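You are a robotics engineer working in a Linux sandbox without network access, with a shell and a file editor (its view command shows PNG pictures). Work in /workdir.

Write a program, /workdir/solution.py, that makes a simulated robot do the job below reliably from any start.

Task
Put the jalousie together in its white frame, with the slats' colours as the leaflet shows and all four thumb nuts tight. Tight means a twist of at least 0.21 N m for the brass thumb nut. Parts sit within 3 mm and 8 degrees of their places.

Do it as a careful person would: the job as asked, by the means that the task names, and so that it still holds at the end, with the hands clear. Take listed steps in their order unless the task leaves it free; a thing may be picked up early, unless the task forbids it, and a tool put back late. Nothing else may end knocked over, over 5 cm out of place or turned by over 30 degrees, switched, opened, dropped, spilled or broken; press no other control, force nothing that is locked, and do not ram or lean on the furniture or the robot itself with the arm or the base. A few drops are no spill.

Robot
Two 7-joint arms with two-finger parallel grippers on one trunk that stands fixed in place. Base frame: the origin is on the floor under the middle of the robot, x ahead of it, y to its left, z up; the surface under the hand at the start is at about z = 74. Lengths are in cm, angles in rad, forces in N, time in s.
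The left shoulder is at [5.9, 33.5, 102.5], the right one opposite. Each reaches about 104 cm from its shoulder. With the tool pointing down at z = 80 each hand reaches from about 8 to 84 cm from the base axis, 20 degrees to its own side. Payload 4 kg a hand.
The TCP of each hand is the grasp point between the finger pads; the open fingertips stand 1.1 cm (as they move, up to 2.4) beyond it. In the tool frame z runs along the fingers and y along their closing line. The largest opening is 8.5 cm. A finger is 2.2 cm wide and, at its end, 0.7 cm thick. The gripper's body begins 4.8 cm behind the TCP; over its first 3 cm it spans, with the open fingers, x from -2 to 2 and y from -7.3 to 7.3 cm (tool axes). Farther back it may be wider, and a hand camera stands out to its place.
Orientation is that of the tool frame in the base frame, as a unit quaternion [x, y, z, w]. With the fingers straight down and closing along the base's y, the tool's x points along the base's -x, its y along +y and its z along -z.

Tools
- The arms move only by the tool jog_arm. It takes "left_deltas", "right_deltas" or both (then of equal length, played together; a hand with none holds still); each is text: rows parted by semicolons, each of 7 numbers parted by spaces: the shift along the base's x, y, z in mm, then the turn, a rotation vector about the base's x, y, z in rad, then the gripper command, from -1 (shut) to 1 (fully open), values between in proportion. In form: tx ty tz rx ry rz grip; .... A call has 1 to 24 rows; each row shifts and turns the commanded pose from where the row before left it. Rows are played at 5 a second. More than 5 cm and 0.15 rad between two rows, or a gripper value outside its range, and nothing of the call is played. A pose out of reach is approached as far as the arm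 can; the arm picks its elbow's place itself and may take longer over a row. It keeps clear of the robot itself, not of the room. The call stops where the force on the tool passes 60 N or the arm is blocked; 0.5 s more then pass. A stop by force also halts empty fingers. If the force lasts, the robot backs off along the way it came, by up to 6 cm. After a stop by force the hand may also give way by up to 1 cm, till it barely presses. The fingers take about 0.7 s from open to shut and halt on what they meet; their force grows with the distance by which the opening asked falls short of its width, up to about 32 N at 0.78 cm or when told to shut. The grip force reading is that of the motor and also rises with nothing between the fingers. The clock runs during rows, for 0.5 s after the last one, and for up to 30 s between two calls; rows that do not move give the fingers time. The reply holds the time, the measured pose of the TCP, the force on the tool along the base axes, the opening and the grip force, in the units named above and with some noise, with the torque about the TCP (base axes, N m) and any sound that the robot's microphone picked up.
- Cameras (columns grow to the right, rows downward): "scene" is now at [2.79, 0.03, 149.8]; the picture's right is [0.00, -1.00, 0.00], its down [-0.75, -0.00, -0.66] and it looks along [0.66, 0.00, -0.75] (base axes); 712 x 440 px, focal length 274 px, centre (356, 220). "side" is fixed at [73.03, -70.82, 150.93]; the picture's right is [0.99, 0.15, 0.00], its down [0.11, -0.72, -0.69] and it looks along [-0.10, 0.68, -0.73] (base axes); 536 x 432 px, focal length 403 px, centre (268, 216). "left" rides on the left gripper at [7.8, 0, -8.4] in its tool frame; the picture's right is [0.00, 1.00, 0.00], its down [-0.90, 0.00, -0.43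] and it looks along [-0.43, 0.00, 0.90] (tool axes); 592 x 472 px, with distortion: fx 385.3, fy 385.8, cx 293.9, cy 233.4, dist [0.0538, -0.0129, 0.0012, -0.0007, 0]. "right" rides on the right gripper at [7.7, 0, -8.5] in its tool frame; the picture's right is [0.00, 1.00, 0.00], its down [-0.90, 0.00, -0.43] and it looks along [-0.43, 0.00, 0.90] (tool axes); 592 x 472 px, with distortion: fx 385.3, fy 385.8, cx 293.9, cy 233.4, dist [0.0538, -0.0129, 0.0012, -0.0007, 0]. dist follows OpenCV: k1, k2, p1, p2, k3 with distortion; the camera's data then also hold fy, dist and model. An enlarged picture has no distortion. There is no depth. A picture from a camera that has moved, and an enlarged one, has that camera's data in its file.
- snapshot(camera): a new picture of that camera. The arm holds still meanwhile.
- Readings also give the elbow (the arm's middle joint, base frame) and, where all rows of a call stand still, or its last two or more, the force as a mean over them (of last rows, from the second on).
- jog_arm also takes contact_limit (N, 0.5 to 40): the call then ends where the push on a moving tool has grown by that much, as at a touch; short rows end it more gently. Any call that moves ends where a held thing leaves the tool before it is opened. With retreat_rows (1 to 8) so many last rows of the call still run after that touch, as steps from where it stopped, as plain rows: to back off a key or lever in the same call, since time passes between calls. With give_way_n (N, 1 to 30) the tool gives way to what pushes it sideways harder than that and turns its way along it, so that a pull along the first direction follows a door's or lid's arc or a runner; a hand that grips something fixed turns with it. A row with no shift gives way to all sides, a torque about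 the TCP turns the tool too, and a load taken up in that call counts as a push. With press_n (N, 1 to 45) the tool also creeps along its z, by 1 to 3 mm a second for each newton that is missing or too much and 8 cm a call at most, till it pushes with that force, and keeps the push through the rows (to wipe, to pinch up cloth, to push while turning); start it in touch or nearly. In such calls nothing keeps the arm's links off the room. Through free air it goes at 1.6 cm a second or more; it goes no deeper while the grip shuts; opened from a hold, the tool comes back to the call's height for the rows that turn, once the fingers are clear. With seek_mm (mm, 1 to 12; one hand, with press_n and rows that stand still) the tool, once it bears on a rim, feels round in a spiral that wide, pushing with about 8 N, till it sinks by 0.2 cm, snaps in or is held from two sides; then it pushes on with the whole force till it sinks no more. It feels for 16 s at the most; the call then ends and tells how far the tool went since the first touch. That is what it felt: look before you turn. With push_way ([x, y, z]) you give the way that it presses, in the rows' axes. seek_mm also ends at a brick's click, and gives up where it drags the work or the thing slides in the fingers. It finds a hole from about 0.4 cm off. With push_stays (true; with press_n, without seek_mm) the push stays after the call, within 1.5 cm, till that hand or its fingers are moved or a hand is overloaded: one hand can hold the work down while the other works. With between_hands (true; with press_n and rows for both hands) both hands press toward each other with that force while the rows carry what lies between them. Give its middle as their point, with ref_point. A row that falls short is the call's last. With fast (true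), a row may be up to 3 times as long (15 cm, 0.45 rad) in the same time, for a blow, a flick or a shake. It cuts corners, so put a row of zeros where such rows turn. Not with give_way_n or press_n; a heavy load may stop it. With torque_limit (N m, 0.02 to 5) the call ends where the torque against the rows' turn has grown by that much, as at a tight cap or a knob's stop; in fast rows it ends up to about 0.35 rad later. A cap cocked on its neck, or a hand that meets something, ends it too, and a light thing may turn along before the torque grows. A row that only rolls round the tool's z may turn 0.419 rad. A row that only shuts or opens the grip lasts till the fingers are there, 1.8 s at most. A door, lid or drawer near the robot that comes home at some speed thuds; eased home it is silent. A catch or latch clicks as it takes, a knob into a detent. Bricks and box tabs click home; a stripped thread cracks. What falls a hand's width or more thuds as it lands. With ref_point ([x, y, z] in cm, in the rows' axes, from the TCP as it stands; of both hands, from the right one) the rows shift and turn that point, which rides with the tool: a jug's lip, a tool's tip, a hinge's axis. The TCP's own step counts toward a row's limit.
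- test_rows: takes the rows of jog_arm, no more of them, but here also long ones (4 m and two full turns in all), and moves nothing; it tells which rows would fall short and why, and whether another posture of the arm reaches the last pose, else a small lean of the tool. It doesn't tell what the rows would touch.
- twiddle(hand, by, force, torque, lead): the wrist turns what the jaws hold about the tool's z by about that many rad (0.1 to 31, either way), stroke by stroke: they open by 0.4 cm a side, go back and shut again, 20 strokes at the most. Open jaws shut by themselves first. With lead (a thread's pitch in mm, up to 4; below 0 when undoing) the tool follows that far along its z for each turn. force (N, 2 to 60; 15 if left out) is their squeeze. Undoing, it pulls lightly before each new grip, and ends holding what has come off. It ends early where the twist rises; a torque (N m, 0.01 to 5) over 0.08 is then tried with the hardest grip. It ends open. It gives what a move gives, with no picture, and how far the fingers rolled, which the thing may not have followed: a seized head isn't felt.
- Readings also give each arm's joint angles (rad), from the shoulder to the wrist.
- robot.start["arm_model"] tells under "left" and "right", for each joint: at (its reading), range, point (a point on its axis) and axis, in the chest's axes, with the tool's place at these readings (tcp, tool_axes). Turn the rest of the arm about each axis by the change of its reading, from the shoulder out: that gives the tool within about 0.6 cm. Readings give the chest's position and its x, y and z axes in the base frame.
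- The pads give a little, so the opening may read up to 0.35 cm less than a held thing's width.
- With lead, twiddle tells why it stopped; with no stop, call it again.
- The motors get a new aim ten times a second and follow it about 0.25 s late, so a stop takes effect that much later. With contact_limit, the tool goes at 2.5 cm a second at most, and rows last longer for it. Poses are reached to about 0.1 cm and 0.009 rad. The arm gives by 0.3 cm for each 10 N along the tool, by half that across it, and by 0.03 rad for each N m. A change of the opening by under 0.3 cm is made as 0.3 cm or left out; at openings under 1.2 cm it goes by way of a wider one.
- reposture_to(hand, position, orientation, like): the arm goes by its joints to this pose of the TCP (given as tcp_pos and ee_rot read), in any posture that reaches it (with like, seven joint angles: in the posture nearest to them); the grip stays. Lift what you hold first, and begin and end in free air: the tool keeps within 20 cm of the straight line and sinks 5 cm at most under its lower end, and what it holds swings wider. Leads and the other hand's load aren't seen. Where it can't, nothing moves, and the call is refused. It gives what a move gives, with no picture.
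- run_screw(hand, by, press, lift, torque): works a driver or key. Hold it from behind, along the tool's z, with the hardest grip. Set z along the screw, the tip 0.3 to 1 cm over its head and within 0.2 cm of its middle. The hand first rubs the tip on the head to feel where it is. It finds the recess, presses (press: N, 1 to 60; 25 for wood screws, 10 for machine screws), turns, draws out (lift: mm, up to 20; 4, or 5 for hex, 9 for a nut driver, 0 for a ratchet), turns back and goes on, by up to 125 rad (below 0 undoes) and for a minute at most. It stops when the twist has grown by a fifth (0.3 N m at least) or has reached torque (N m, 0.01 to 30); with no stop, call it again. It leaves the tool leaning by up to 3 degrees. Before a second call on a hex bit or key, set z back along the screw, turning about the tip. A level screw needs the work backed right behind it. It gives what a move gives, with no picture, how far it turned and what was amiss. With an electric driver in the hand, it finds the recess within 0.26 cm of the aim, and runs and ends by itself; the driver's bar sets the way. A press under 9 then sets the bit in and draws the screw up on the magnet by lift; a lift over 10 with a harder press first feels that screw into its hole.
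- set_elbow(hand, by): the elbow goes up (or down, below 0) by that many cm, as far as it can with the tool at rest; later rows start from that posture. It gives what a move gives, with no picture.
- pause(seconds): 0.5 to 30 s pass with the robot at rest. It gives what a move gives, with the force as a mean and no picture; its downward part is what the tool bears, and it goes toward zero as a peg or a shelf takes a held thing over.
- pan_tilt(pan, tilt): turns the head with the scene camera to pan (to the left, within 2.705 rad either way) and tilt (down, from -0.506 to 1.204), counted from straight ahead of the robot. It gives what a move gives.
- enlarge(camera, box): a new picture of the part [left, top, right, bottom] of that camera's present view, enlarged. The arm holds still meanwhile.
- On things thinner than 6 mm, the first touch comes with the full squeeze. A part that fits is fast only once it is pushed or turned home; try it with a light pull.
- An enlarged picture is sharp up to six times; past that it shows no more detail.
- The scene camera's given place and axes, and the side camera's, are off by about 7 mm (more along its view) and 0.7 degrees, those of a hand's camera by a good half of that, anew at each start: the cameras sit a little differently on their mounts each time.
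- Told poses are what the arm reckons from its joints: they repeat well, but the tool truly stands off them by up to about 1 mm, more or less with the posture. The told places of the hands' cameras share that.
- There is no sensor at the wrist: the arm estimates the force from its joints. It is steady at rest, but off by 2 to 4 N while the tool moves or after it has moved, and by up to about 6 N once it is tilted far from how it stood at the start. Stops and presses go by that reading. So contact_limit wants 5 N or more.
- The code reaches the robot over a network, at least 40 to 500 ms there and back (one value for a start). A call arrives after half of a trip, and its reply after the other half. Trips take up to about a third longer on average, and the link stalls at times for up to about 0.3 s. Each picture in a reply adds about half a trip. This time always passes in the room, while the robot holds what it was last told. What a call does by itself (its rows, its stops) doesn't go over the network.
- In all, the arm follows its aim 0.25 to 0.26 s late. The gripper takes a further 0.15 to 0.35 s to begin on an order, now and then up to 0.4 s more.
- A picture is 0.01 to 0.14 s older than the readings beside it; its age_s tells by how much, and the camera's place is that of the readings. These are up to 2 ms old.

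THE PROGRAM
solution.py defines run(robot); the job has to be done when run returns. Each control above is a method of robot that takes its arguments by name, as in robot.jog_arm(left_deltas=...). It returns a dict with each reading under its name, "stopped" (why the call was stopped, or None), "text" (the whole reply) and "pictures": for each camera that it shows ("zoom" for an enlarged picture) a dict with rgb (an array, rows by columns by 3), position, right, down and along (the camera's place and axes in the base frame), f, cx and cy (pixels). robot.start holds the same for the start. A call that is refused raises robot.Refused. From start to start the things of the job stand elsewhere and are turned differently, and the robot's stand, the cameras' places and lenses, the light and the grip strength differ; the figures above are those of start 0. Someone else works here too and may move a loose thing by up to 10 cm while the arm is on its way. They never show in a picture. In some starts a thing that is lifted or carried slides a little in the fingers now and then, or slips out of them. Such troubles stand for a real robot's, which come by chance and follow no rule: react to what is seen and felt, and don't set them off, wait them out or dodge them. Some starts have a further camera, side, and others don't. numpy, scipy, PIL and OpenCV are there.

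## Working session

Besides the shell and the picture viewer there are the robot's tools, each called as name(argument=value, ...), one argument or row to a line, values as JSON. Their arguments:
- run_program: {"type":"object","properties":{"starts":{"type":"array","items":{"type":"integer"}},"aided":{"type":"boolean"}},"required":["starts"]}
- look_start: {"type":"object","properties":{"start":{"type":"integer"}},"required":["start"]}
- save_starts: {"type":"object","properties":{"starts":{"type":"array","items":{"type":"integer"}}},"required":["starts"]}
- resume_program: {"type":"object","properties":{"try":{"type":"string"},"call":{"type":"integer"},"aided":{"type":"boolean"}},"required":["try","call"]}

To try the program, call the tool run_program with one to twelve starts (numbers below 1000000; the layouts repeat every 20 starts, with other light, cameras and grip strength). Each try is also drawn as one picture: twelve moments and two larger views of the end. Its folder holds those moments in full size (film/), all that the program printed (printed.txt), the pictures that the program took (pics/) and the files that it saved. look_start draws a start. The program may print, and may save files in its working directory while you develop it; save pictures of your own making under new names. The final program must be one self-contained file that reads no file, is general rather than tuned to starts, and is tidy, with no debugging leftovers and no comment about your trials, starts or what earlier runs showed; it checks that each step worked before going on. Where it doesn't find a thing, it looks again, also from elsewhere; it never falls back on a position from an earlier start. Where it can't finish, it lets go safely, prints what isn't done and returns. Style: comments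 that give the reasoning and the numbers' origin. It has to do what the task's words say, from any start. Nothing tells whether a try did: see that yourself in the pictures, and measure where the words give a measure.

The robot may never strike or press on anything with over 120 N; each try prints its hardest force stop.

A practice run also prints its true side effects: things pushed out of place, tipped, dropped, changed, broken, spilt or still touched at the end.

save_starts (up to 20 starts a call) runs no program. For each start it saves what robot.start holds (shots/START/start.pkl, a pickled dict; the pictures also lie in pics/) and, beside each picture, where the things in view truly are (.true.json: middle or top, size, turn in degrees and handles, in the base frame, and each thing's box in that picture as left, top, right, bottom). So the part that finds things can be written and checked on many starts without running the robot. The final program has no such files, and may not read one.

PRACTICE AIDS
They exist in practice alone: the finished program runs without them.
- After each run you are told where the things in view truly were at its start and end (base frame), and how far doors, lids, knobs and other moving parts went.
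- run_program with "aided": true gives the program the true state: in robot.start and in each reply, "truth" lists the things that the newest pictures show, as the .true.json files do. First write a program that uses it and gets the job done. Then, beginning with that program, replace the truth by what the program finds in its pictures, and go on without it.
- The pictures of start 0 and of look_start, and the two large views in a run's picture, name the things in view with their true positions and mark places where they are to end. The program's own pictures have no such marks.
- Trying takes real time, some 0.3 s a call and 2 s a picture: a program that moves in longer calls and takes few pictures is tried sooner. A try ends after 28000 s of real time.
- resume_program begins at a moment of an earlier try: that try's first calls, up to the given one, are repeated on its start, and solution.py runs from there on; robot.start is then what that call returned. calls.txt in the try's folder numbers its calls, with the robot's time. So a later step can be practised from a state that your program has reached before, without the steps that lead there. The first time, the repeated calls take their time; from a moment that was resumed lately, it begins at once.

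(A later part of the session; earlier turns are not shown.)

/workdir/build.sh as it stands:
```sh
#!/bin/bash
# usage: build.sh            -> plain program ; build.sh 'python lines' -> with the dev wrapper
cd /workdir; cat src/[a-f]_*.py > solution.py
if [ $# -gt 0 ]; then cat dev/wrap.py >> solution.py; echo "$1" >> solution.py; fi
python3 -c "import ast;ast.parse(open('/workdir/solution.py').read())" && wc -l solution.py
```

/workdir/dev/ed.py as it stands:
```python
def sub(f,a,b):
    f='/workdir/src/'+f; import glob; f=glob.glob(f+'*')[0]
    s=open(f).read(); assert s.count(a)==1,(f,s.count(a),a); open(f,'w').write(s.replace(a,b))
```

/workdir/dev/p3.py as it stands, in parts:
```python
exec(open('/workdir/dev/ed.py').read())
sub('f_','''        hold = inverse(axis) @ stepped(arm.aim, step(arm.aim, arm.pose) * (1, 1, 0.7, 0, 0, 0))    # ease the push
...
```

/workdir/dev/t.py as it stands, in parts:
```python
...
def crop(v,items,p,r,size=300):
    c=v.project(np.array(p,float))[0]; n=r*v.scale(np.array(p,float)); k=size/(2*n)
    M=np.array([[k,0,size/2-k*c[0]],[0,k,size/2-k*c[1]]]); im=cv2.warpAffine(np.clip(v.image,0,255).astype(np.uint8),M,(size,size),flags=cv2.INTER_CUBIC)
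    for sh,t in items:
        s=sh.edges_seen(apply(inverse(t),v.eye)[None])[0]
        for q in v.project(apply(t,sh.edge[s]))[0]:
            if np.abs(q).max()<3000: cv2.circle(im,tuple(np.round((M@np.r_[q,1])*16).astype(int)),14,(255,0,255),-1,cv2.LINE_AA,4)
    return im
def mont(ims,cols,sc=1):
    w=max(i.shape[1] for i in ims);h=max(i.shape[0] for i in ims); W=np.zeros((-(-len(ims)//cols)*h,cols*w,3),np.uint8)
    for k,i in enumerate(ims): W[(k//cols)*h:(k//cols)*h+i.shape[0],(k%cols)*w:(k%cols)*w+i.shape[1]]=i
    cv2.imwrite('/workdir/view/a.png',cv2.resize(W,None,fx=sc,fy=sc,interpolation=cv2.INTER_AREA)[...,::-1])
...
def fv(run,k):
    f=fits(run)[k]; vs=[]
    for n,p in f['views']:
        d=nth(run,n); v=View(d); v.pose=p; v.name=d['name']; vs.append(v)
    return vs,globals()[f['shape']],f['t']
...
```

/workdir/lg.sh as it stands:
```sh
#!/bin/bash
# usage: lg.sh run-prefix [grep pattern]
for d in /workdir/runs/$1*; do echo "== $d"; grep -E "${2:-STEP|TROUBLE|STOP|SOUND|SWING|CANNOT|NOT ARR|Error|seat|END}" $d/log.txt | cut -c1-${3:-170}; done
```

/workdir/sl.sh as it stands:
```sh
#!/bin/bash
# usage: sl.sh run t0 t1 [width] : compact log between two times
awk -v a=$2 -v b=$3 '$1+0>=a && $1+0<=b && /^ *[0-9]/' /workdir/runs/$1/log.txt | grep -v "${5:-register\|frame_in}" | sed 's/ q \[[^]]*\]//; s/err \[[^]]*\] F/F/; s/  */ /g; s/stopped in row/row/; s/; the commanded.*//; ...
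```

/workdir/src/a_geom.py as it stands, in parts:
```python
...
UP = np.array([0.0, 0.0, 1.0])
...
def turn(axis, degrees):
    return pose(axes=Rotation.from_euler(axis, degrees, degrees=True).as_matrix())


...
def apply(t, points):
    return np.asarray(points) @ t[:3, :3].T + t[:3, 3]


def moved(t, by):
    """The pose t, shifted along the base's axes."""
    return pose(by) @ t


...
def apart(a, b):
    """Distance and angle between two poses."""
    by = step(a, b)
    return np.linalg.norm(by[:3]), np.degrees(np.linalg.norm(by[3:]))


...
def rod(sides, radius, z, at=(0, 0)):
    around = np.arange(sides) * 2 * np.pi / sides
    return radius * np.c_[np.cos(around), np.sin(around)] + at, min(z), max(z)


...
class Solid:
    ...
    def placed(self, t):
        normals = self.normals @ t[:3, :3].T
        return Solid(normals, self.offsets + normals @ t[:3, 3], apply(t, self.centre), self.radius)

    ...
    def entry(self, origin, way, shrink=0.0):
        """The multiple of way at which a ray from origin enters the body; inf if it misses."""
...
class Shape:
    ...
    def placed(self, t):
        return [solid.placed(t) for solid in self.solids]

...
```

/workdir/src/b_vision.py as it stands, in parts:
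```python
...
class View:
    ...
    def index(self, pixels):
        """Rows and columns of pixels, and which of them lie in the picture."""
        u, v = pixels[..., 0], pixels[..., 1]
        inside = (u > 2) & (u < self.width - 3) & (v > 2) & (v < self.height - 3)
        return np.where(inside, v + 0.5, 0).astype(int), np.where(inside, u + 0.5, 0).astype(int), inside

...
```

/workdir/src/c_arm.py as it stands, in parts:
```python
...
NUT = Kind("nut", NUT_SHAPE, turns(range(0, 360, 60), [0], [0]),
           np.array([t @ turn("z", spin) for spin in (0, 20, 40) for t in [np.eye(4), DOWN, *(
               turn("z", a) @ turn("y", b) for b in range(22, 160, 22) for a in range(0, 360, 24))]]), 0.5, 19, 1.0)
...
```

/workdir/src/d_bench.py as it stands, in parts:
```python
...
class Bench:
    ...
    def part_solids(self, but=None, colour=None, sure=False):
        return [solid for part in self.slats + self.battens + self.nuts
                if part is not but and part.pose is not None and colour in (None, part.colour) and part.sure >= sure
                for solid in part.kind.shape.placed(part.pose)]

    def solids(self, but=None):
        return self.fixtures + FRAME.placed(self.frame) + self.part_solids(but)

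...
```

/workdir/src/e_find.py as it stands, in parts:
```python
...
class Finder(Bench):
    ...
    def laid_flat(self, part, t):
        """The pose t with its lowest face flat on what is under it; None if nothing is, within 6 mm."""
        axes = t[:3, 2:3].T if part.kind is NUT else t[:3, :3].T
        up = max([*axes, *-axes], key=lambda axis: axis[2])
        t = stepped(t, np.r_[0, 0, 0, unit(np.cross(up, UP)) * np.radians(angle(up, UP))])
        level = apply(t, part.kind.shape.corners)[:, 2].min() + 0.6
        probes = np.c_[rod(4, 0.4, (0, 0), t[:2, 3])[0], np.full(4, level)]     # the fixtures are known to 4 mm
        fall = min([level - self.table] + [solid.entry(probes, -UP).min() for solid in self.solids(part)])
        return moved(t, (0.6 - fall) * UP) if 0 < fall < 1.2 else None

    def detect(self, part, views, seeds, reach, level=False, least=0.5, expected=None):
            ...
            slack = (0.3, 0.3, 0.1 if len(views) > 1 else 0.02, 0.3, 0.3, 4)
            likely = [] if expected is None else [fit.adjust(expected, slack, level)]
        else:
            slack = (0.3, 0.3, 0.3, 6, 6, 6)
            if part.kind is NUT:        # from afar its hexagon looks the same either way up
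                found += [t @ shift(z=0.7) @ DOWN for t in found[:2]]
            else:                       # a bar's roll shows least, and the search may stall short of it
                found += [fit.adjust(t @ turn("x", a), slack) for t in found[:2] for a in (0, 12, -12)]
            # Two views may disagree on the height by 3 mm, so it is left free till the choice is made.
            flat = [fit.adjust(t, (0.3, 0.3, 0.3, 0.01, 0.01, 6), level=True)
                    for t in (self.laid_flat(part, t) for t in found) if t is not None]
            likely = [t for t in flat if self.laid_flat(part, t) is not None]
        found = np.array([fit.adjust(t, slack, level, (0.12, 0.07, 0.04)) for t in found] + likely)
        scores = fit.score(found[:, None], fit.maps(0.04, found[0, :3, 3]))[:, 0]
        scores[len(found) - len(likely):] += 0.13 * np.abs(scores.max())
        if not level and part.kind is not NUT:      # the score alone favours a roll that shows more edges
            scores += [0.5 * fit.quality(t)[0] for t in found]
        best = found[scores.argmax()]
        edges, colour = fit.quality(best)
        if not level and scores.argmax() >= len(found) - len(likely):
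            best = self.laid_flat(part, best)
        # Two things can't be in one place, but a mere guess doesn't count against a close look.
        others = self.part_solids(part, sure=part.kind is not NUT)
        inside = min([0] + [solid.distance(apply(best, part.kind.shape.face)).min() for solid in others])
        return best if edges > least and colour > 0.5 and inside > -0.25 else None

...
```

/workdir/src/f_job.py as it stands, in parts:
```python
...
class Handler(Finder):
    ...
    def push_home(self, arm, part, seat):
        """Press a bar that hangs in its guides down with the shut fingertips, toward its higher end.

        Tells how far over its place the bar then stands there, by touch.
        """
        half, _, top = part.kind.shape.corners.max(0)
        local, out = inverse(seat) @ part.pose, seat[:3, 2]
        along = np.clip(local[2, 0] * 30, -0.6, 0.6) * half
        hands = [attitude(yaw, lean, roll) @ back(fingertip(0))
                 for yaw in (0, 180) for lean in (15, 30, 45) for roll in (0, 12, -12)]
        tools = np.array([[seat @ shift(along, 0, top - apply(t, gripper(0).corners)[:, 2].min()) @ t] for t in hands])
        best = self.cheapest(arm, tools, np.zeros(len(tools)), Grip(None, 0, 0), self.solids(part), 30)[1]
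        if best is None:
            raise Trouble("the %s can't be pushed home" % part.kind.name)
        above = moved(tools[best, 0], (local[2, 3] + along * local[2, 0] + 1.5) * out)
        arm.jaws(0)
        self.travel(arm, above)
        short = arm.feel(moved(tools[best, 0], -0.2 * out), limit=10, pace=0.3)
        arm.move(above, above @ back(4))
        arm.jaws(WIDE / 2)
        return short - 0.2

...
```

```bash
cd /workdir && ./sl.sh 024_start45 1660 1880 175 "register\|frame\|blobs\|s None$\|creep\|stroke" ; echo; ./sl.sh 024_start52 840 990 175 "register\|frame\|blobs\|s None$\|creep\|stroke"
```

```text
1661.2 held right gap 2.52 40.5 TRUE [52.7, -35.2, 74.9] yaw 134.0 tilt 0 err [-0.01 -0.11 0.01]
1662.8 feel right short 0.04 F [-3.9 1.2 0.2] TRUE [52.5, -35.2, 76.0] yaw 135.0 tilt 1 err [0.03 -0.14 0. ]
1662.8 INJECT nut right row 19 [52.85 16.94 83.31][0. -0. 45.]
1671.9 TROUBLE a nut slipped out of the right hand
1680.9 detect nut None (221, [126], [0.32, 1.0]) 1.9s 
1680.9 detect nut [46.53 -35.7 74.91][0. -0. -12.8] (222, [126], [0.96, 1.0]) 1.7s TRUE [46.7, -35.8, 74.9] yaw 78.0 tilt 0 err [-0.17 0.1 0.01]
1680.9 detect nut None (223, [126], [0.96, 1.0]) 1.3s 
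1680.9 detect nut None (224, [126], [0.36, 1.0]) 1.4s 
1680.9 detect nut [51.35 15.96 75.71][146.2 88.8 11.8] (225, [127], [0.93, 1.0]) 1.6s TRUE [51.6, 16.1, 75.3] yaw 136.0 tilt 90 err [-0.25 -0.14 0.41]
1699.7 detect nut [51.64 16.07 74.75][-167.8 89.1 57.4] (226, [128, 129], [0.7, 1.0]) 2.9s TRUE [51.6, 16.1, 75.3] yaw 136.0 tilt 90 err [0.04 -0.03 -0.55]
1699.7 plan nut [51.6 16.1 74.8] 1.4s left cost 12.5 w 2.9 grip [-0.99 -1.71 1.49][-0. -60. 60.] skew 0 goal [49.05 6.5 75.13][-9.2 15.5 -1.8]
1713.0 detect nut [51.82 16.67 74.78][-90.7 29.7 137.5] (227, [130], [0.62, 1.0]) 0.5s TRUE [51.6, 16.1, 75.3] yaw 136.0 tilt 90 err [0.22 0.57 -0.52]
1713.0 TROUBLE the nut has moved
1722.4 detect nut None (230, [134], [0.36, 1.0]) 1.9s 
1722.4 detect nut [47.01 -36.07 74.39][0.1 -1.1 -12.7] (231, [134], [0.96, 1.0]) 1.7s TRUE [46.7, -35.8, 74.9] yaw 78.0 tilt 0 err [0.31 -0.27 -0.51]
1722.4 detect nut None (232, [134], [0.96, 1.0]) 1.6s 
1722.4 detect nut None (233, [134], [0.26, 1.0]) 1.4s 
1722.4 detect nut [51.7 16.07 75.2 ][144.7 89.1 10. ] (234, [135], [0.93, 1.0]) 1.3s TRUE [51.6, 16.1, 75.3] yaw 136.0 tilt 90 err [0.1 -0.03 -0.1 ]
1740.5 detect nut [51.52 15.96 74.69][13.3 86. -120.4] (235, [136, 137], [0.68, 1.0]) 3.9s TRUE [51.6, 16.1, 75.3] yaw 136.0 tilt 90 err [-0.08 -0.14 -0.61]
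1740.5 plan nut [51.5 16. 74.7] 1.5s left cost 10.8 w 2.9 grip [-0.89 -1.55 2.14][-0. -45. 60.] skew 0 goal [51.22 26.47 74.91][-0. 0. 179.5]
1754.8 detect nut None (236, [138], [0.44, 0.98]) 0.7s 
1754.8 TROUBLE the nut isn't where it was
1765.0 detect nut None (239, [142], [0.37, 1.0]) 1.3s 
1765.0 detect nut [46.66 -35.8 74.91][-0. -0. 47.1] (240, [142], [0.98, 1.0]) 1.1s TRUE [46.7, -35.8, 74.9] yaw 78.0 tilt 0 err [-0.04 -0. 0.01]
1765.0 detect nut None (241, [142], [0.96, 1.0]) 1.2s 
1765.0 detect nut None (242, [142], [0.22, 1.0]) 1.1s 
1765.0 detect nut [51.89 16.13 74.91][148.8 89.1 14.1] (243, [143], [0.91, 1.0]) 1.3s TRUE [51.6, 16.1, 75.3] yaw 136.0 tilt 90 err [0.29 0.03 -0.39]
1781.2 detect nut [51.53 16.04 74.95][-83.7 26.7 138.7] (244, [144, 145], [0.66, 1.0]) 4.4s TRUE [51.6, 16.1, 75.3] yaw 136.0 tilt 90 err [-0.07 -0.06 -0.35]
1781.2 plan nut [51.5 16. 75. ] 1.9s right cost 9.6 w 2.8 grip [2.12 0.57 1.62][-0. 60. 15.] skew 0 goal [49.05 6.49 75.13][9.2 -15.5 118.3]
1798.4 detect nut None (245, [146], [0.5, 0.97]) 0.4s 
1798.4 TROUBLE the nut isn't where it was
1806.7 detect nut None (248, [150], [0.3, 1.0]) 1.8s 
1806.7 detect nut [46.56 -35.73 74.91][-0. -0. 47.2] (249, [150], [0.96, 1.0]) 1.8s TRUE [46.7, -35.8, 74.9] yaw 78.0 tilt 0 err [-0.14 0.07 0.01]
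1806.7 detect nut None (250, [150], [0.96, 1.0]) 1.2s 
1806.7 detect nut None (251, [150], [0.23, 1.0]) 1.6s 
1806.7 detect nut [51.56 16.02 75.41][148.9 88.9 14.1] (252, [151], [0.93, 1.0]) 1.9s TRUE [51.6, 16.1, 75.3] yaw 136.0 tilt 90 err [-0.04 -0.08 0.11]
1825.2 detect nut [51.67 16.06 74.95][168.1 89.3 33.7] (253, [152, 153], [0.74, 1.0]) 3.0s TRUE [51.6, 16.1, 75.3] yaw 136.0 tilt 90 err [0.07 -0.04 -0.35]
1825.2 plan nut [51.7 16.1 75. ] 2.2s left cost 11.8 w 2.9 grip [-0.89 -1.55 2.14][-0. -45. 60.] skew 0 goal [51.21 26.47 74.91][-0. 0. 179.5]
1839.2 detect nut [51.81 16.58 74.99][-90.7 30.2 136.2] (254, [154], [0.66, 1.0]) 0.6s TRUE [51.6, 16.1, 75.3] yaw 136.0 tilt 90 err [0.21 0.48 -0.31]
1847.2 feel left short -0.02 F [0.7 0.2 1.7] 
1848.7 held left gap 2.89 40.6 TRUE [51.5, 16.2, 75.3] yaw 136.0 tilt 90 err [0.35 0.34 -0.31]
1850.7 feel left short -0.02 F [0.8 0.6 -3.1] TRUE [51.6, 16.3, 77.5] yaw 136.0 tilt 90 err [0.29 0.35 -0.29]
1858.1 feel left short -0.03 F [-1.2 0.8 0.6] TRUE [51.3, 26.7, 75.2] yaw 149.0 tilt 1 err [-0.15 -0.26 -0.47]
1872.4 detect nut [51.34 26.6 74.91][-0. -0. -0.9] (255, [155, 156], [0.81, 1.0]) 3.8s TRUE [51.3, 26.7, 74.9] yaw 150.0 tilt 0 err [0.04 -0.1 0.01]
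1872.4 plan nut [51.3 26.6 74.9] 0.0s left cost 0.7 w 2.5 grip [-0. 0. 1.95][-0. 0. 30.] skew 0 goal [56.74 16.83 80.92][0. -0. -0.5]

 840.9 TROUBLE a nut slipped out of the right hand
 848.1 detect nut [59.28 -48.22 74.27][-0.5 0. 138.1] (215, [108], [0.91, 1.0]) 1.8s TRUE [58.7, -47.8, 74.9] yaw -12.0 tilt 0 err [0.58 -0.42 -0.63]
 848.1 detect nut [57.75 -46.94 76.7 ][-0. -0. 18.9] (216, [108], [0.76, 0.98]) 1.5s TRUE [58.7, -47.8, 74.9] yaw -12.0 tilt 0 err [-0.95 0.86 1.8 ]
 848.1 detect nut [68.78 -51.01 74.92][-0. 0. 50.9] (217, [108], [0.95, 1.0]) 1.2s TRUE [68.7, -51.0, 74.9] yaw -99.0 tilt 0 err [0.08 -0.01 0.02]
 848.1 detect nut None (218, [108], [0.94, 1.0]) 1.1s 
 848.1 detect nut [77.78 -52.47 74.92][0. -0. 49.] (219, [108], [0.95, 1.0]) 1.1s TRUE [77.5, -52.3, 74.9] yaw -161.0 tilt 0 err [0.28 -0.17 0.02]
 848.1 detect nut None (220, [108], [0.95, 1.0]) 1.0s 
 848.1 detect nut None (221, [108], [0.43, 1.0]) 1.2s 
 848.1 detect nut None (222, [108], [0.62, 1.0]) 1.0s 
 848.1 detect nut [73.81 -11.29 78.67][-7.7 -2.4 150.9] (223, [109], [0.91, 0.85]) 0.9s TRUE [74.4, -11.3, 78.2] yaw -121.0 tilt 8 err [-0.59 0.01 0.47]
 866.1 detect nut [74.4 -11.38 78.22][6.3 -5.7 29.4] (224, [110, 111], [0.95, 0.87]) 2.6s TRUE [74.4, -11.3, 78.2] yaw -121.0 tilt 8 err [0. -0.08 0.02]
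 866.1 plan nut [74.4 -11.4 78.2] 2.7s right cost 11.4 w 2.5 grip [-0.52 -0.3 2.57][-0. -15. 30.] skew 0 goal [59.07 -10.56 74.92][0. 0. 30.1]
 874.7 detect nut [74.42 -11.4 78.22][8. 2.7 -30.4] (225, [112], [0.96, 0.93]) 0.3s TRUE [74.4, -11.3, 78.2] yaw -121.0 tilt 8 err [0.02 -0.1 0.02]
 881.1 feel right short -0.09 F [-0.9 -2.1 0.9] 
 882.3 held right gap 2.54 33.7 TRUE [74.4, -11.3, 78.2] yaw -121.0 tilt 10 err [0.02 -0.1 0.02]
 883.9 feel right short 0.13 F [-0.8 -0.9 -1.9] TRUE [74.4, -11.4, 79.7] yaw -121.0 tilt 10 err [-0. -0.03 0.03]
 890.4 feel right short 0.17 F [-2.6 -1.9 3.4] TRUE [59.1, -10.6, 74.9] yaw -60.0 tilt 2 err [-0.04 0. 0.04]
 907.1 detect nut [59.03 -10.77 74.92][-0. -0. -149.4] (226, [113, 114], [0.95, 0.98]) 2.5s TRUE [59.0, -10.6, 74.9] yaw -60.0 tilt 0 err [0.03 -0.17 0.02]
 907.1 plan nut [59. -10.8 74.9] 0.1s left cost 6.8 w 2.5 grip [-0.8 -0.46 1.95][-0. -30. 30.] skew 0 goal [81.45 1.88 80.92][-0. 0. -29.9]
 912.5 detect nut [59.03 -10.73 74.9 ][0. -0. -29.3] (227, [115], [1.0, 0.97]) 0.4s TRUE [59.0, -10.6, 74.9] yaw -60.0 tilt 0 err [0.03 -0.13 0. ]
 919.1 feel left short -0.04 F [-0.8 -0.5 4.2] 
 920.5 TROUBLE the jaws missed the nut
 928.0 detect nut [58.88 -47.9 74.92][-0. -0. 138.3] (230, [119], [0.96, 1.0]) 1.5s TRUE [58.7, -47.8, 74.9] yaw -12.0 tilt 0 err [0.18 -0.1 0.02]
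 928.0 detect nut None (231, [119], [0.95, 0.98]) 1.3s 
 928.0 detect nut [68.77 -51. 74.92][0. 0. -9.2] (232, [119], [0.95, 1.0]) 1.5s TRUE [68.7, -51.0, 74.9] yaw -99.0 tilt 0 err [0.07 -0. 0.02]
 928.0 detect nut None (233, [119], [0.95, 1.0]) 1.2s 
 928.0 detect nut [77.7 -52.41 74.92][0. -0. 48.9] (234, [119], [0.94, 1.0]) 1.3s TRUE [77.5, -52.3, 74.9] yaw -161.0 tilt 0 err [0.2 -0.11 0.02]
 928.0 detect nut None (235, [119], [0.96, 1.0]) 1.1s 
 928.0 detect nut None (236, [119], [0.39, 1.0]) 1.4s 
 928.0 detect nut None (237, [119], [0.64, 1.0]) 1.1s 
 928.0 detect nut [60.28 -4.24 74.92][0. 0. 150.8] (238, [120], [0.94, 0.99]) 1.5s TRUE [60.3, -4.1, 74.9] yaw -59.0 tilt 0 err [-0.02 -0.14 0.02]
 946.7 detect nut [68.76 -51. 74.92][-0. 0. -8.9] (239, [121, 122], [0.97, 0.97]) 3.2s TRUE [68.7, -51.0, 74.9] yaw -99.0 tilt 0 err [0.06 -0. 0.02]
 946.7 plan nut [68.8 -51. 74.9] 0.1s right cost 9.3 w 2.5 grip [-1.03 -0.6 1.77][-0. -40. 30.] skew 0 goal [81.45 1.9 80.92][0. 0. 15.1]
 954.4 detect nut [68.72 -51.09 74.91][0. 0.1 -129.2] (240, [123], [0.88, 1.0]) 0.4s TRUE [68.7, -51.0, 74.9] yaw -99.0 tilt 0 err [0.02 -0.09 0.01]
 959.9 feel right short -0.00 F [1.6 -1.6 -0.2] 
 961.1 held right gap 2.54 34.2 TRUE [68.8, -51.0, 74.9] yaw -99.0 tilt 0 err [-0.04 -0.1 0.01]
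 962.5 feel right short 0.04 F [1.3 -0.8 -1.4] TRUE [68.8, -51.1, 76.0] yaw -99.0 tilt 0 err [-0.05 -0.06 0. ]
 969.7 gauge [0. -0.02 -0. 1.02 -0.77 -0.11] (242, [124], [0.93, 1.0]) TRUE [81.5, 1.8, 83.4] yaw 45.0 tilt 1 err [0.01 0.03 -0.02]
 975.9 feel right short 0.11 F [0.3 -1.6 -0.6] TRUE [81.4, 2.0, 80.9] yaw 45.0 tilt 0 err [0.02 -0. 0.03]
```

```bash
cd /workdir && cat > dev/tmp.py <<'E'
exec(open('/workdir/dev/t.py').read())
ims=[]
for k in (226,227,235,236,253,254):
    vs,sh,t=fv('024_start45',k)
    ims+=[crop(v,[(sh,t)],(51.6,16.1,75.3),2.6,260) for v in vs]
mont(ims,3)
E
python3 dev/tmp.py
```

```text
(no output)
```

View /workdir/view/a.png

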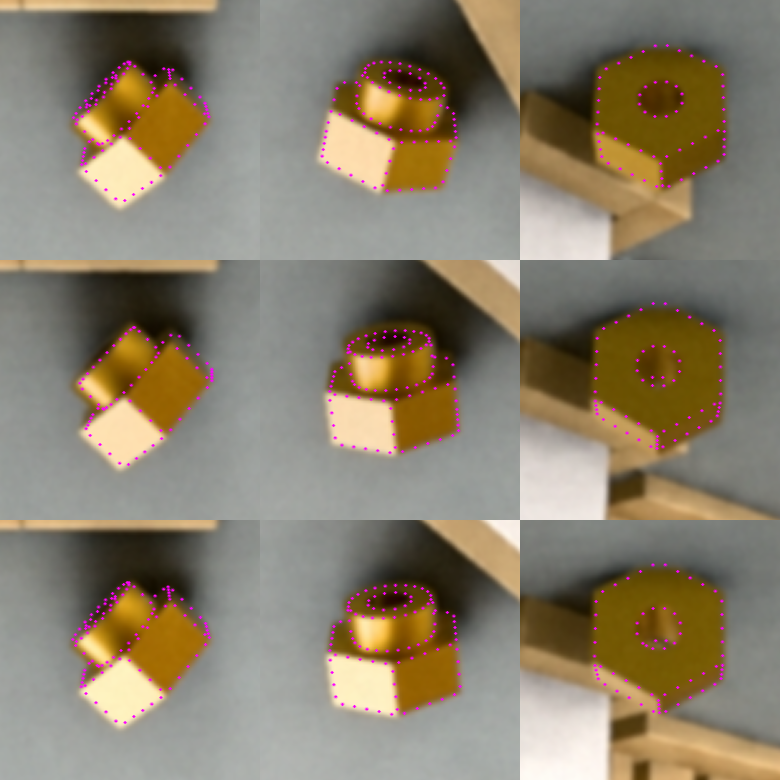

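```bash
cd /workdir && cat > dev/tmp.py <<'E'
exec(open('dev/ed.py').read())
sub('e_','''None if nothing is, within 6 mm."""
        axes = t[:3, 2:3].T if part.kind is NUT else t[:3, :3].T
        up = max([*axes, *-axes], key=lambda axis: axis[2])
''','''None if nothing is, within 8 mm."""
        up = max(part.kind.shape.solids[0].placed(t).normals, key=lambda normal: normal[2])
''')
sub('e_','''[:, 2].min() + 0.6
''','''[:, 2].min() + 0.8
''')
sub('e_','''        return moved(t, (0.6 - fall) * UP) if 0 < fall < 1.2 else None''','''        return moved(t, (0.8 - fall) * UP) if 0 < fall < 1.6 else None''')
E
python3 dev/tmp.py; cat dev/q10.py
```

```text
exec(open('/workdir/dev/t.py').read())
import re
from multiprocessing import Pool
def cases(run):
    go=False
    for l in open(rd(run)+'/log.txt'):
        if re.search('STEP [1-9]',l): go=True
        m=re.search(r'detect (\w+) .* \((\d+), \[\d+, \d+\].*TRUE (\[.*?\]) yaw (\S+) tilt (\d+)',l)
        if m and go: yield run,m[1],int(m[2]),np.array(eval(m[3])),int(m[5])
def one(c):
    run,kind,k,p,true=c; j=state(run,'end'); vs,sh,t=fv(run,k)
    arm=j.left if 'left' in vs[0].name else j.right
    for v in vs: v.blind=gripper(8.5).placed(v.told@inverse(arm.camera))
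    for q in j.slats+j.battens+j.nuts: q.pose=None
    part={'nut':j.nuts,'slat':j.slats,'batten':j.battens}[kind][0]
    if kind=='slat': part.colour=max(('yellow','teal'),key=lambda c:Fit(vs,sh,c).quality(t)[1])
    near=t[:3,3]+.2+part.kind.reach*np.array(list(itertools.product((0,-1,1),repeat=3)))
    Q=[]; oq=Fit.quality; Fit.quality=lambda s,t:(Q.append(oq(s,t)),Q[-1])[1]
    t0=time.time(); r=j.detect(part,vs,np.array([pose(x) for x in near])@part.kind.turns[:,None],part.kind.reach)
    f=lambda t:np.array([np.nan]*2) if t is None else np.r_[(angle(t[:3,2],UP) if kind=='nut' else min(angle(t[:3,2],UP),angle(t[:3,2],-UP)))-true,t[2,3]-p[2]]
    Fit.quality=oq
    return c,np.r_[f(t),f(r),Q[-1]],time.time()-t0
C=[c for run in sys.argv[1:] for c in cases(run)]
R=Pool(os.cpu_count()).map(one,C)
for c,e,dt in R:
    if not (np.abs(e)<(5,.25,1.5,.15,2,2)).all(): print(c[0][4:],*c[1:],e)
E=np.array([r[1] for r in R]); print(len(R),np.sqrt(np.nanmean(E**2,0)),np.mean([r[2] for r in R]))
```

```bash
cd /workdir && time OMP_NUM_THREADS=1 python3 dev/q10.py 024_start40 024_start45 024_start52 024_start59 018_start28 018_start31 2>&1 | cut -c1-150
```

```text
start45 nut 187 [47.1 -2.2 75.3] 90 [ 0.03 -0.16  0.04 -0.16  0.85  0.99]
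start45 nut 189 [51.5 38.5 74.9] 0 [ 0.   -0.38 15.47 -0.28  0.62  0.99]
start45 nut 226 [51.6 16.1 75.3] 90 [ 0.84 -0.55  0.78 -0.54  0.72  1.  ]
start45 nut 235 [51.6 16.1 75.3] 90 [-3.94 -0.61 -3.92 -0.61  0.65  1.  ]
start45 nut 244 [51.6 16.1 75.3] 90 [-5.63 -0.35  0.73 -0.37  0.7   1.  ]
start45 nut 253 [51.6 16.1 75.3] 90 [ 0.73 -0.35  0.45 -0.36  0.73  1.  ]
start45 nut 255 [51.3 26.7 74.9] 0 [ 0.   -0.39  0.    0.01  0.8   1.  ]
start59 nut 184 [42.3 28.8 75.3] 90 [ 0.66 -0.29  0.53 -0.28  0.73  1.  ]
start28 slat 49 [59.4 23.8 76.3] 90 [-0.89 -0.14 -7.03  0.03  0.81  1.  ]
69 [0.89 0.17 2.13 0.13 0.89 0.99] 3.208677374798319
real	1m56.737s
user	3m31.490s
sys	0m13.025s
```

```bash
cd /workdir && cat > dev/tmp.py <<'E'
exec(open('dev/ed.py').read())
s=open('src/e_find.py').read()
a=s.index('        level = apply(t, part.kind.shape.corners)'); b=s.index('        return moved(t, (0.8 - fall)')
s=s[:a]+'''        skin = apply(t, part.kind.shape.skin) + 0.8 * UP
        level = skin[:, 2].min()
        middle = np.c_[rod(4, 0.4, (0, 0), t[:2, 3])[0], np.full(4, level)]     # the fixtures' rims are known to 4 mm only
        fall = min([level - self.table] + [solid.entry(middle, -UP).min() for solid in self.solids(part)]
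                   + [solid.entry(skin, -UP).min() for solid in self.part_solids(part, sure=True)])
'''+s[b:]
open('src/e_find.py','w').write(s)
sub('e_','''        if not level and scores.argmax() >= len(found) - len(likely):
            best = self.laid_flat(part, best)
''','''        rested = None if level else self.laid_flat(part, best)
        if rested is not None and np.radians(apart(best, rested)[1]) * part.kind.shape.solids[0].radius < 0.2:
            best = rested
''')
sub('e_','Two views may disagree on the height by 3 mm','Two views may disagree on the height by 5 mm')
E
python3 dev/tmp.py; time OMP_NUM_THREADS=1 python3 dev/q10.py 024_start40 024_start45 024_start52 024_start59 018_start28 018_start31 2>&1 | cut -c1-150
cat > dev/tmp.py <<'E'
exec(open('/workdir/dev/t.py').read())
ims=[]
for k in (189,255):
    vs,sh,t=fv('024_start45',k)
    ims+=[crop(v,[(sh,t)],t[:3,3],2.6,260) for v in vs]
mont(ims,4)
E
python3 dev/tmp.py; grep -h CAL runs/024*/log.txt | cut -c1-330
```

```text
start45 nut 187 [47.1 -2.2 75.3] 90 [ 0.03 -0.16  0.04 -0.16  0.85  0.99]
start45 nut 189 [51.5 38.5 74.9] 0 [ 0.   -0.38 15.47 -0.28  0.62  0.99]
start45 nut 226 [51.6 16.1 75.3] 90 [ 0.84 -0.55  0.78 -0.54  0.72  1.  ]
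start45 nut 235 [51.6 16.1 75.3] 90 [-3.94 -0.61 -3.92 -0.61  0.65  1.  ]
start45 nut 244 [51.6 16.1 75.3] 90 [-5.63 -0.35  0.73 -0.37  0.7   1.  ]
start45 nut 253 [51.6 16.1 75.3] 90 [ 0.73 -0.35  0.45 -0.36  0.73  1.  ]
start45 nut 255 [51.3 26.7 74.9] 0 [ 0.   -0.39  0.    0.01  0.8   1.  ]
start59 nut 184 [42.3 28.8 75.3] 90 [ 0.66 -0.29  0.53 -0.28  0.73  1.  ]
start28 slat 49 [59.4 23.8 76.3] 90 [-0.89 -0.14 -7.03  0.03  0.81  1.  ]
69 [0.89 0.17 2.12 0.13 0.89 0.99] 3.1687812425088193
  70.2 CAL [73.96 -0.48 78.25][0.  0.  0.1] {'scene': '[-0.08  0.64 -0.05][0.1 0.2 0.5]', 'left': '[ 0.09 -0.02  0.56][-0.1  0.1  0.1]', 'right': '[-0.31  0.   -0.33][ 0.3  0.2 -0. ]'} TRUE [74.0, -0.5, 77.3] yaw -90.0 tilt 0 err [-0.04  0.02  0.95]
  65.8 CAL [64.06  4.41 78.29][ 0.   0.  -0.1] {'scene': '[-0.43  1.06 -0.23][-0.3 -1.1  0.1]', 'left': '[ 0.38  0.02 -0.32][-0.2 -0.  -0.2]', 'right': '[-0.11 -0.31  0.74][-0.5 -0.1  0.3]'} TRUE [64.0, 4.5, 77.3] yaw -90.0 tilt 0 err [ 0.06 -0.09  0.99]
  57.2 CAL [ 74.   -10.58  78.3 ][0.  0.  0.2] {'scene': '[0.32 1.4  0.66][ 0.3 -0.2  0. ]', 'left': '[ 0.28 -0.    0.3 ][ 0.1 -0.3  0.1]', 'right': '[-0.36 -0.14 -0.35][-0.2  0.4  0. ]'} TRUE [74.0, -10.5, 77.3] yaw -90.0 tilt 0 err [-0.   -0.08  1.  ]
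  58.7 CAL [54.08 -5.5  78.3 ][0. 0. 0.] {'scene': '[0.7  0.71 0.21][ 0.6  0.4 -0.1]', 'left': '[-0.19  0.01  0.69][ 0.1 -0.   0.1]', 'right': '[-0.11  0.11  0.17][-0.3 -0.   0.4]'} TRUE [54.0, -5.5, 77.3] yaw -90.0 tilt 0 err [ 0.08 -0.    1.  ]
real	1m56.990s
user	3m27.687s
sys	0m13.443s
```

View /workdir/view/a.png

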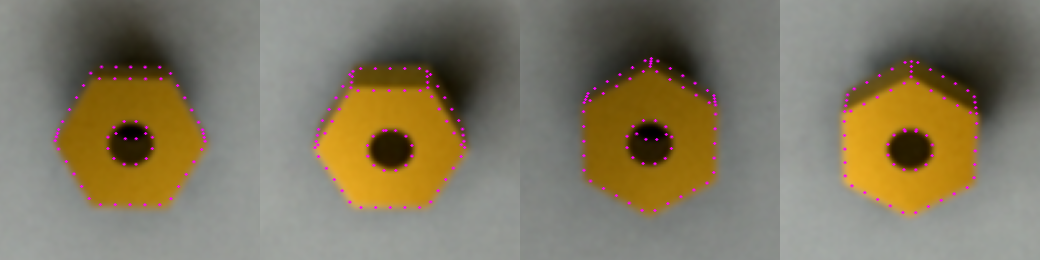

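```bash
cd /workdir && cat > dev/tmp.py <<'E'
exec(open('dev/ed.py').read())
sub('e_','''        up = max(part.kind.shape.solids[0].placed(t).normals, key=lambda normal: normal[2])
''','''        spin = turn("z", 30 if part.kind is NUT else 0)     # a nut bears on its corners, as it does in the jaws
        up = max(part.kind.shape.solids[0].placed(t @ spin).normals, key=lambda normal: normal[2])
''')
sub('e_','skin = apply(t, part.kind.shape.skin) + 0.8 * UP','skin = apply(t @ spin, part.kind.shape.skin) + 0.8 * UP')
E
python3 dev/tmp.py; time OMP_NUM_THREADS=1 python3 dev/q10.py 024_start40 024_start45 024_start52 024_start59 2>&1 | cut -c1-150
```

```text
start45 nut 189 [51.5 38.5 74.9] 0 [ 0.   -0.38 15.47 -0.28  0.62  0.99]
start45 nut 226 [51.6 16.1 75.3] 90 [ 0.84 -0.55 -0.   -0.04  0.72  1.  ]
start45 nut 235 [51.6 16.1 75.3] 90 [-3.94 -0.61 -0.   -0.04  0.65  1.  ]
start45 nut 244 [51.6 16.1 75.3] 90 [-5.63 -0.35  0.   -0.04  0.7   1.  ]
start45 nut 253 [51.6 16.1 75.3] 90 [ 0.73 -0.35  0.   -0.04  0.72  1.  ]
start45 nut 255 [51.3 26.7 74.9] 0 [ 0.   -0.39  0.    0.01  0.8   1.  ]
start59 nut 184 [42.3 28.8 75.3] 90 [ 0.66 -0.29  0.   -0.03  0.73  0.99]
50 [1.   0.19 2.19 0.05 0.89 0.99] 2.91595272064209
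real	1m20.478s
user	2m17.594s
sys	0m9.109s
```

```bash
cd /workdir && ./build.sh "ONLY=[0,1,2,8,9,10]
_cs=Handler.check_seat
def cs(s,*a): return _cs(s,*a)+0.2
Handler.check_seat=cs"
```

```text
2021 solution.py
```

run_program(
  starts=[12,19],
  aided=true,
)

```text
start 12: the program ran to its end; ended at 541 s after 330 calls; force stops 0; side effects: none; picture: runs/025_start12/film.png
truly, at the start (base frame, cm): jalousie slat middle [75.5, 27.6, 76.8], turned -90.0 degrees; jalousie slat middle [75.5, 16.8, 76.8], turned -90.0 degrees; jalousie slat middle [75.5, 24.9, 76.8], turned -90.0 degrees; jalousie slat middle [75.5, 14.1, 76.8], turned -90.0 degrees; jalousie slat middle [75.5, 22.2, 76.8], turned -90.0 degrees; jalousie slat middle [75.5, 11.4, 76.8], turned -90.0 degrees; jalousie slat middle [75.5, 19.5, 76.8], turned -90.0 degrees; jalousie slat middle [75.5, 8.7, 76.8], turned -90.0 degrees; cover batten middle [72.2, -32.0, 76.3], turned 0.0 degrees; cover batten middle [72.2, -37.8, 76.3], turned 0.0 degrees; brass thumb nut middle [57.7, -42.3, 74.9], turned -96.0 degrees; brass thumb nut middle [77.5, -52.3, 74.9], turned -161.0 degrees; brass thumb nut middle [58.7, -47.8, 74.9], turned -12.0 degrees; brass thumb nut middle [68.7, -51.0, 74.9], turned -99.0 degrees; jalousie frame middle [74.0, -10.5, 77.3], turned -90.0 degrees
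truly, at the end (base frame, cm): jalousie slat middle [75.5, 27.6, 76.8], turned -90.0 degrees; jalousie slat middle [75.5, 16.8, 76.8], turned -90.0 degrees; jalousie slat middle [74.0, -1.1, 76.3], turned 90.0 degrees; jalousie slat middle [75.5, 14.1, 76.8], turned -90.0 degrees; jalousie slat middle [74.2, -17.3, 76.3], turned 90.0 degrees; jalousie slat middle [75.5, 11.4, 76.8], turned -90.0 degrees; jalousie slat middle [75.7, 19.5, 76.8], turned -90.0 degrees; jalousie slat middle [74.1, -20.0, 76.3], turned -90.0 degrees; cover batten middle [81.4, -10.6, 78.8], turned 90.0 degrees; cover batten middle [66.6, -10.5, 78.8], turned 90.0 degrees; brass thumb nut middle [57.7, -42.3, 74.9], turned -96.0 degrees; brass thumb nut middle [77.5, -52.3, 74.9], turned -161.0 degrees; brass thumb nut middle [58.7, -47.8, 74.9], turned -12.0 degrees; brass thumb nut middle [68.7, -51.0, 74.9], turned -99.0 degrees; trigger stick middle [63.0, -72.3, 80.7], turned -90.0 degrees; lever rest middle [63.0, -67.2, 78.3], turned -90.0 degrees
slat 1: the slat can't be pushed home
slat 1: the slat can't be pushed home
slat 1: the slat can't be pushed home
slat 1: the slat can't be pushed home
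slat 1: the slat can't be pushed home
FAILED slat 1
slat 2: a slat slipped out of the left hand
NOT DONE t 541.0 pics 83

start 19: the program ran to its end; ended at 466 s after 304 calls; force stops 0; side effects: none; picture: runs/025_start19/film.png
truly, at the start (base frame, cm): jalousie slat middle [55.5, 32.6, 76.8], turned -90.0 degrees; jalousie slat middle [55.5, 21.8, 76.8], turned -90.0 degrees; jalousie slat middle [55.5, 29.9, 76.8], turned -90.0 degrees; jalousie slat middle [55.5, 19.1, 76.8], turned -90.0 degrees; jalousie slat middle [55.5, 27.2, 76.8], turned -90.0 degrees; jalousie slat middle [55.5, 16.4, 76.8], turned -90.0 degrees; jalousie slat middle [55.5, 24.5, 76.8], turned -90.0 degrees; jalousie slat middle [55.5, 13.7, 76.8], turned -90.0 degrees; cover batten middle [52.2, -27.0, 76.3], turned 0.0 degrees; cover batten middle [52.2, -32.8, 76.3], turned 0.0 degrees; brass thumb nut middle [41.4, -13.3, 74.9], turned 68.0 degrees; brass thumb nut middle [38.0, -40.1, 74.9], turned -175.0 degrees; brass thumb nut middle [47.9, -42.8, 75.7], turned 135.0 degrees; brass thumb nut middle [55.8, -37.6, 75.7], turned -37.0 degrees; jalousie frame middle [54.0, -5.5, 77.3], turned -90.0 degrees; jalousie leaflet middle [76.9, 15.7, 87.3], turned -90.0 degrees
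truly, at the end (base frame, cm): jalousie slat middle [55.5, 32.6, 76.8], turned -90.0 degrees; jalousie slat middle [55.5, 21.8, 76.8], turned -90.0 degrees; jalousie slat middle [55.5, 29.9, 76.8], turned -90.0 degrees; jalousie slat middle [55.5, 19.1, 76.8], turned -90.0 degrees; jalousie slat middle [53.9, 3.9, 76.3], turned 90.0 degrees; jalousie slat middle [55.5, 16.4, 76.8], turned -90.0 degrees; jalousie slat middle [54.0, -12.3, 76.3], turned -90.0 degrees; jalousie slat middle [54.1, -15.0, 76.3], turned -90.0 degrees; cover batten middle [61.5, -5.5, 78.8], turned 90.0 degrees; cover batten middle [46.7, -5.5, 78.8], turned 90.0 degrees; brass thumb nut middle [41.4, -13.3, 74.9], turned 68.0 degrees; brass thumb nut middle [38.0, -40.1, 74.9], turned -175.0 degrees; brass thumb nut middle [47.9, -42.8, 75.7], turned 135.0 degrees; brass thumb nut middle [55.8, -37.6, 75.7], turned -37.0 degrees; trigger stick middle [43.0, -67.3, 80.7], turned -90.0 degrees; lever rest middle [43.0, -62.2, 78.3], turned -90.0 degrees
slat 1: the slat can't be pushed home
slat 1: the slat can't be pushed home
slat 1: the slat can't be pushed home
slat 1: the slat can't be pushed home
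slat 1: the slat can't be pushed home
FAILED slat 1
NOT DONE t 465.9 pics 83
```

```bash
cd /workdir; ./lg.sh 025 "STEP|TROUBLE|STOP|SWING|CANNOT|NOT ARR|Error|END|seat|pushed" 140
```

```text
== /workdir/runs/025_start12
   0.0 STEP 0 finding the kit call 0
 102.6 STEP 1 slat 1 call 43
 150.8   seat off 0.06
 150.8 TROUBLE the slat can't be pushed home
 166.6   seat off 0.05
 166.6 TROUBLE the slat can't be pushed home
 178.6   seat off 0.06
 178.6 TROUBLE the slat can't be pushed home
 190.3   seat off 0.06
 190.3 TROUBLE the slat can't be pushed home
 203.3   seat off 0.06
 203.3 TROUBLE the slat can't be pushed home
 210.8 STEP 2 slat 2 call 105
 228.2   STOP stopped in row 8 (left hand): the held thing left the tool; the commanded pose is now the measured one
 228.2 TROUBLE a slat slipped out of the left hand
 309.6   seat off 0.10
 320.5   pushed home, felt -0.06
 320.5   seat off 0.11
 320.5 STEP 8 slat 8 call 165
 399.5   seat off 0.09
 410.4   pushed home, felt -0.10
 410.4   seat off 0.09
 410.4 STEP 9 the far batten call 213
 459.2   seat off 0.05
 470.0   pushed home, felt 0.09
 470.0   seat off 0.10
 470.0 STEP 10 the near batten call 245
 522.6   seat off 0.10
 532.8   pushed home, felt 0.09
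 532.8   seat off 0.10
 532.8 END call 277
== /workdir/runs/025_start19
   0.0 STEP 0 finding the kit call 0
  94.7 STEP 1 slat 1 call 43
 140.7   seat off 0.10
 140.7 TROUBLE the slat can't be pushed home
 152.9   seat off 0.12
 152.9 TROUBLE the slat can't be pushed home
 163.1   seat off 0.02
 163.1 TROUBLE the slat can't be pushed home
 173.4   seat off 0.04
 173.4 TROUBLE the slat can't be pushed home
 183.3   seat off 0.02
 183.3 TROUBLE the slat can't be pushed home
 189.0 STEP 2 slat 2 call 104
 228.8   seat off 0.10
 235.7   STOP stopped in row 6 (right hand): the force on the tool changed by as much as was asked; the commanded pose now l
 238.7   pushed home, felt 0.21
 238.7   seat off 0.09
 248.9   pushed home, felt 0.18
 248.9   seat off 0.10
 248.9 STEP 8 slat 8 call 141
 326.6   seat off 0.09
 333.8   STOP stopped in row 7 (right hand): the force on the tool changed by as much as was asked; the commanded pose now l
 337.2   pushed home, felt 0.13
 337.2   seat off 0.10
 337.2 STEP 9 the far batten call 189
 387.5   seat off 0.12
 398.3   pushed home, felt 0.10
 398.3   seat off 0.16
 398.3 STEP 10 the near batten call 222
 449.3   seat off 0.16
 459.3   pushed home, felt 0.07
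 459.3   seat off 0.16
 459.3 END call 255
```

```bash
cd /workdir && cat > dev/tmp.py <<'E'
exec(open('dev/ed.py').read())
sub('f_','for yaw in (0, 180) for lean in (15, 30, 45) for roll in (0, 12, -12)]','for yaw in (0, 180) for lean in (15, 30, 45) for roll in (0, 12, -12, 24, -24, 35, -35)]')
E
python3 dev/tmp.py; awk 'length>120 {print FILENAME":"FNR": "$0}' src/*.py; python3 -m pyflakes --version 2>/dev/null; python3 -m pycodestyle --version 2>/dev/null
```

```text
src/b_vision.py:83:                 sure = np.minimum((np.maximum(0.5 * red - 33, 0.03 * red + 5) - b) / 10, (0.24 - np.abs(g / r - 0.77)) / 0.05)
src/b_vision.py:101:         return np.array([cv2.GaussianBlur(cv2.dilate(m, disc), (0, 0), max(reach / 2, 0.5)) for m in self.cache["edges"]])
src/b_vision.py:115:         merit = ((peak >= before) & (peak > after) & (peak > 2)) * np.minimum(peak, 12) / (1 + (offsets[2:-2] / reach) ** 2)
src/b_vision.py:241:         seeds = np.array([[tool @ slide @ pads @ turn("y", a) @ inverse(pads) @ grasp for slide in slides] for a in swings])
src/c_arm.py:33:     finger = ((0.7, 0.7, 0, 0.4), (1.1, 0.75, 0.4, 2.0), (1.1, 1.4, 2.0, 3.8), (1.4, 2.4, 3.8, 4.6), (1.9, 3.4, 4.6, 6.0))
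src/c_arm.py:243: FACE_GRIPS = [Grip(bar_grip(2, sink, lean, along, 0.6), 0.6, 1.8, abs(lean - 15) / 20 + abs(along) / 2 + 3 * (1.3 - sink))
src/c_arm.py:250: BATTEN_GRIPS = [Grip(bar_grip(0.5, sink, lean, along, 2.8), 2.8, 4.0, abs(lean - 20) / 30 + abs(along) / 3 + 2 * (1.2 - sink))
src/d_bench.py:8:     return np.vstack([gripper(round(width, 1)).skin] + [gripper(round(opening, 1)).skin - d * UP for d in (0, 1.5, 3.5, HOVER)])
src/d_bench.py:135:             for via in [()] + [[moved(t, (front - more - t[:3, 3] @ ahead) * ahead) for t in (a, b)] for more in (0, 8)[:1 + (not arm.held)]]:
src/d_bench.py:139:                 if arm.strain(poses).max() < max(12, arm.strain(start) + 1) and self.room(points, solids, margin) >= margin:
src/e_find.py:66:         guess = Fit([view], FRAME_OUTLINE, "white").search(grid_of(guess, reach, reach, 0.5, (-2, 0, 2)), 0.5, keep=4)[0]
src/e_find.py:69:         found = max((fit.adjust(moved(guess, share * (guess[:3, 3] - view.eye)), (1,) * 6, reaches=(0.5, 0.3, 0.2, 0.12, 0.07, 0.04))
src/e_find.py:95:             for y, yaw, lean, roll in ((-6, 0, 20, 0), (6, 0, 20, 0), (0, 20, 20, 35), (0, 80, 40, 0), (0, -20, 0, 0))[:count]:
src/e_find.py:96:                 view = self.look(arm, apply(start, (-2, -arm.side * y, 0)), 27, attitude(-arm.side * yaw, lean, -arm.side * roll))
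src/e_find.py:110:             return np.concatenate([(apply(inverse(told @ mount) @ frame, FRAME.corners[::12]) - seen).ravel() / (0.05 * np.sqrt(len(seen)))
src/e_find.py:114:         self.frame, (self.mounts["right"], self.mounts["left"]) = unpack(least_squares(misses, np.zeros(16), x_scale="jac").x)
src/e_find.py:145:             patch = cv2.morphologyEx((teal | yellow).astype(np.uint8), cv2.MORPH_CLOSE, np.ones((int(0.3 * to_cm) + 1,) * 2))
src/e_find.py:183:         middle = np.c_[rod(4, 0.4, (0, 0), t[:2, 3])[0], np.full(4, level)]     # the fixtures' rims are known to 4 mm only
src/e_find.py:255:             found.append(np.vstack([ground - d * ways for d in ((1.2, 0.5, 2.0) if part.kind is NUT else (2.0, 0.6, 3.2, 4.5))]))
src/e_find.py:332:                     ray, solids = unit(found[:3, 3] - view.eye), self.fixtures + FRAME.placed(self.frame) + self.part_solids(sure=True)
src/f_job.py:31:         found = self.detect(part, [self.snap(arm.name)], grid_of(expected, 0.9, 0.9, 0.3, (0, -6, 6)), 0.3, level=True, expected=expected)
src/f_job.py:106:             station = pose((*spot[:2, 3] + self.frame[:2, 0], self.table + 6), self.frame[:3, :3]) @ turn("x", 45 * giver.side)
src/f_job.py:119:         second = self.plan(slat, slat.pose, rests, FACE_GRIPS, [self.other(giver)], gripper(first.grip.opening).placed(giver.pose))
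src/f_job.py:166:         for distance, way in sorted(slides, key=lambda s: 0.1 * s[0] - min(4, *self.bare_around([middle + s[0] * s[1]]))):
src/f_job.py:175:             behind = [middle + (((skin - middle) @ way).min() - 2) * way + aside * np.cross(UP, way) + (z - middle[2]) * UP
src/f_job.py:176:                       for z in (skin[:, 2].min() - 0.1, self.table + 0.1, middle[2] - 0.2) for aside in (0, 0.6, -0.6, 1.2, -1.2)]
src/f_job.py:177:             touch = (any(self.pick(arm, part, end, grip, SKEWS, solids) for arm in self.arms for grip in ALL_GRIPS[part.kind.name])
src/f_job.py:205:             onward = [(self.plan(part, t, goals, grips, arms), t) for t in itertools.islice(self.spots(part, halfway), 10)]
src/f_job.py:271:         corners = np.linalg.norm(apply(part.pose, part.kind.shape.corners) - apply(seat, part.kind.shape.corners), axis=1)
src/f_job.py:305:             best = self.cheapest(arm, tool_for(arm, poses), 10 * (1 - costs), Grip(None, arm.width, arm.width + 1.2), self.solids(), 30)[1]
src/f_job.py:415:                                      @ turn("z", yaw) @ shift(z=0.2)]) for roll, depth in depths.items() for yaw in (90, -90)]
src/f_job.py:429:         nut = self.next_part([nut for nut in self.nuts if nut.pose is not None and not nut.fitted] or self.nuts, stud[:3, 3])
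src/f_job.py:448:             around = [(0, 0)] + [(r * np.cos(a), r * np.sin(a)) for r in (0.13, 0.25) for a in np.arange(4) * np.pi / 2 + 6 * r]
src/f_job.py:488:                     rows += [(level @ turn("z", a) @ hold, opening) for a in np.linspace(-stroke, 0, stroke // 60 * 7 + 1)]
src/f_job.py:537:                 [("the %s %s nut" % (end, side), functools.partial(self.fit_nut, x, y)) for x, end in ends for y, side in sides]]
```

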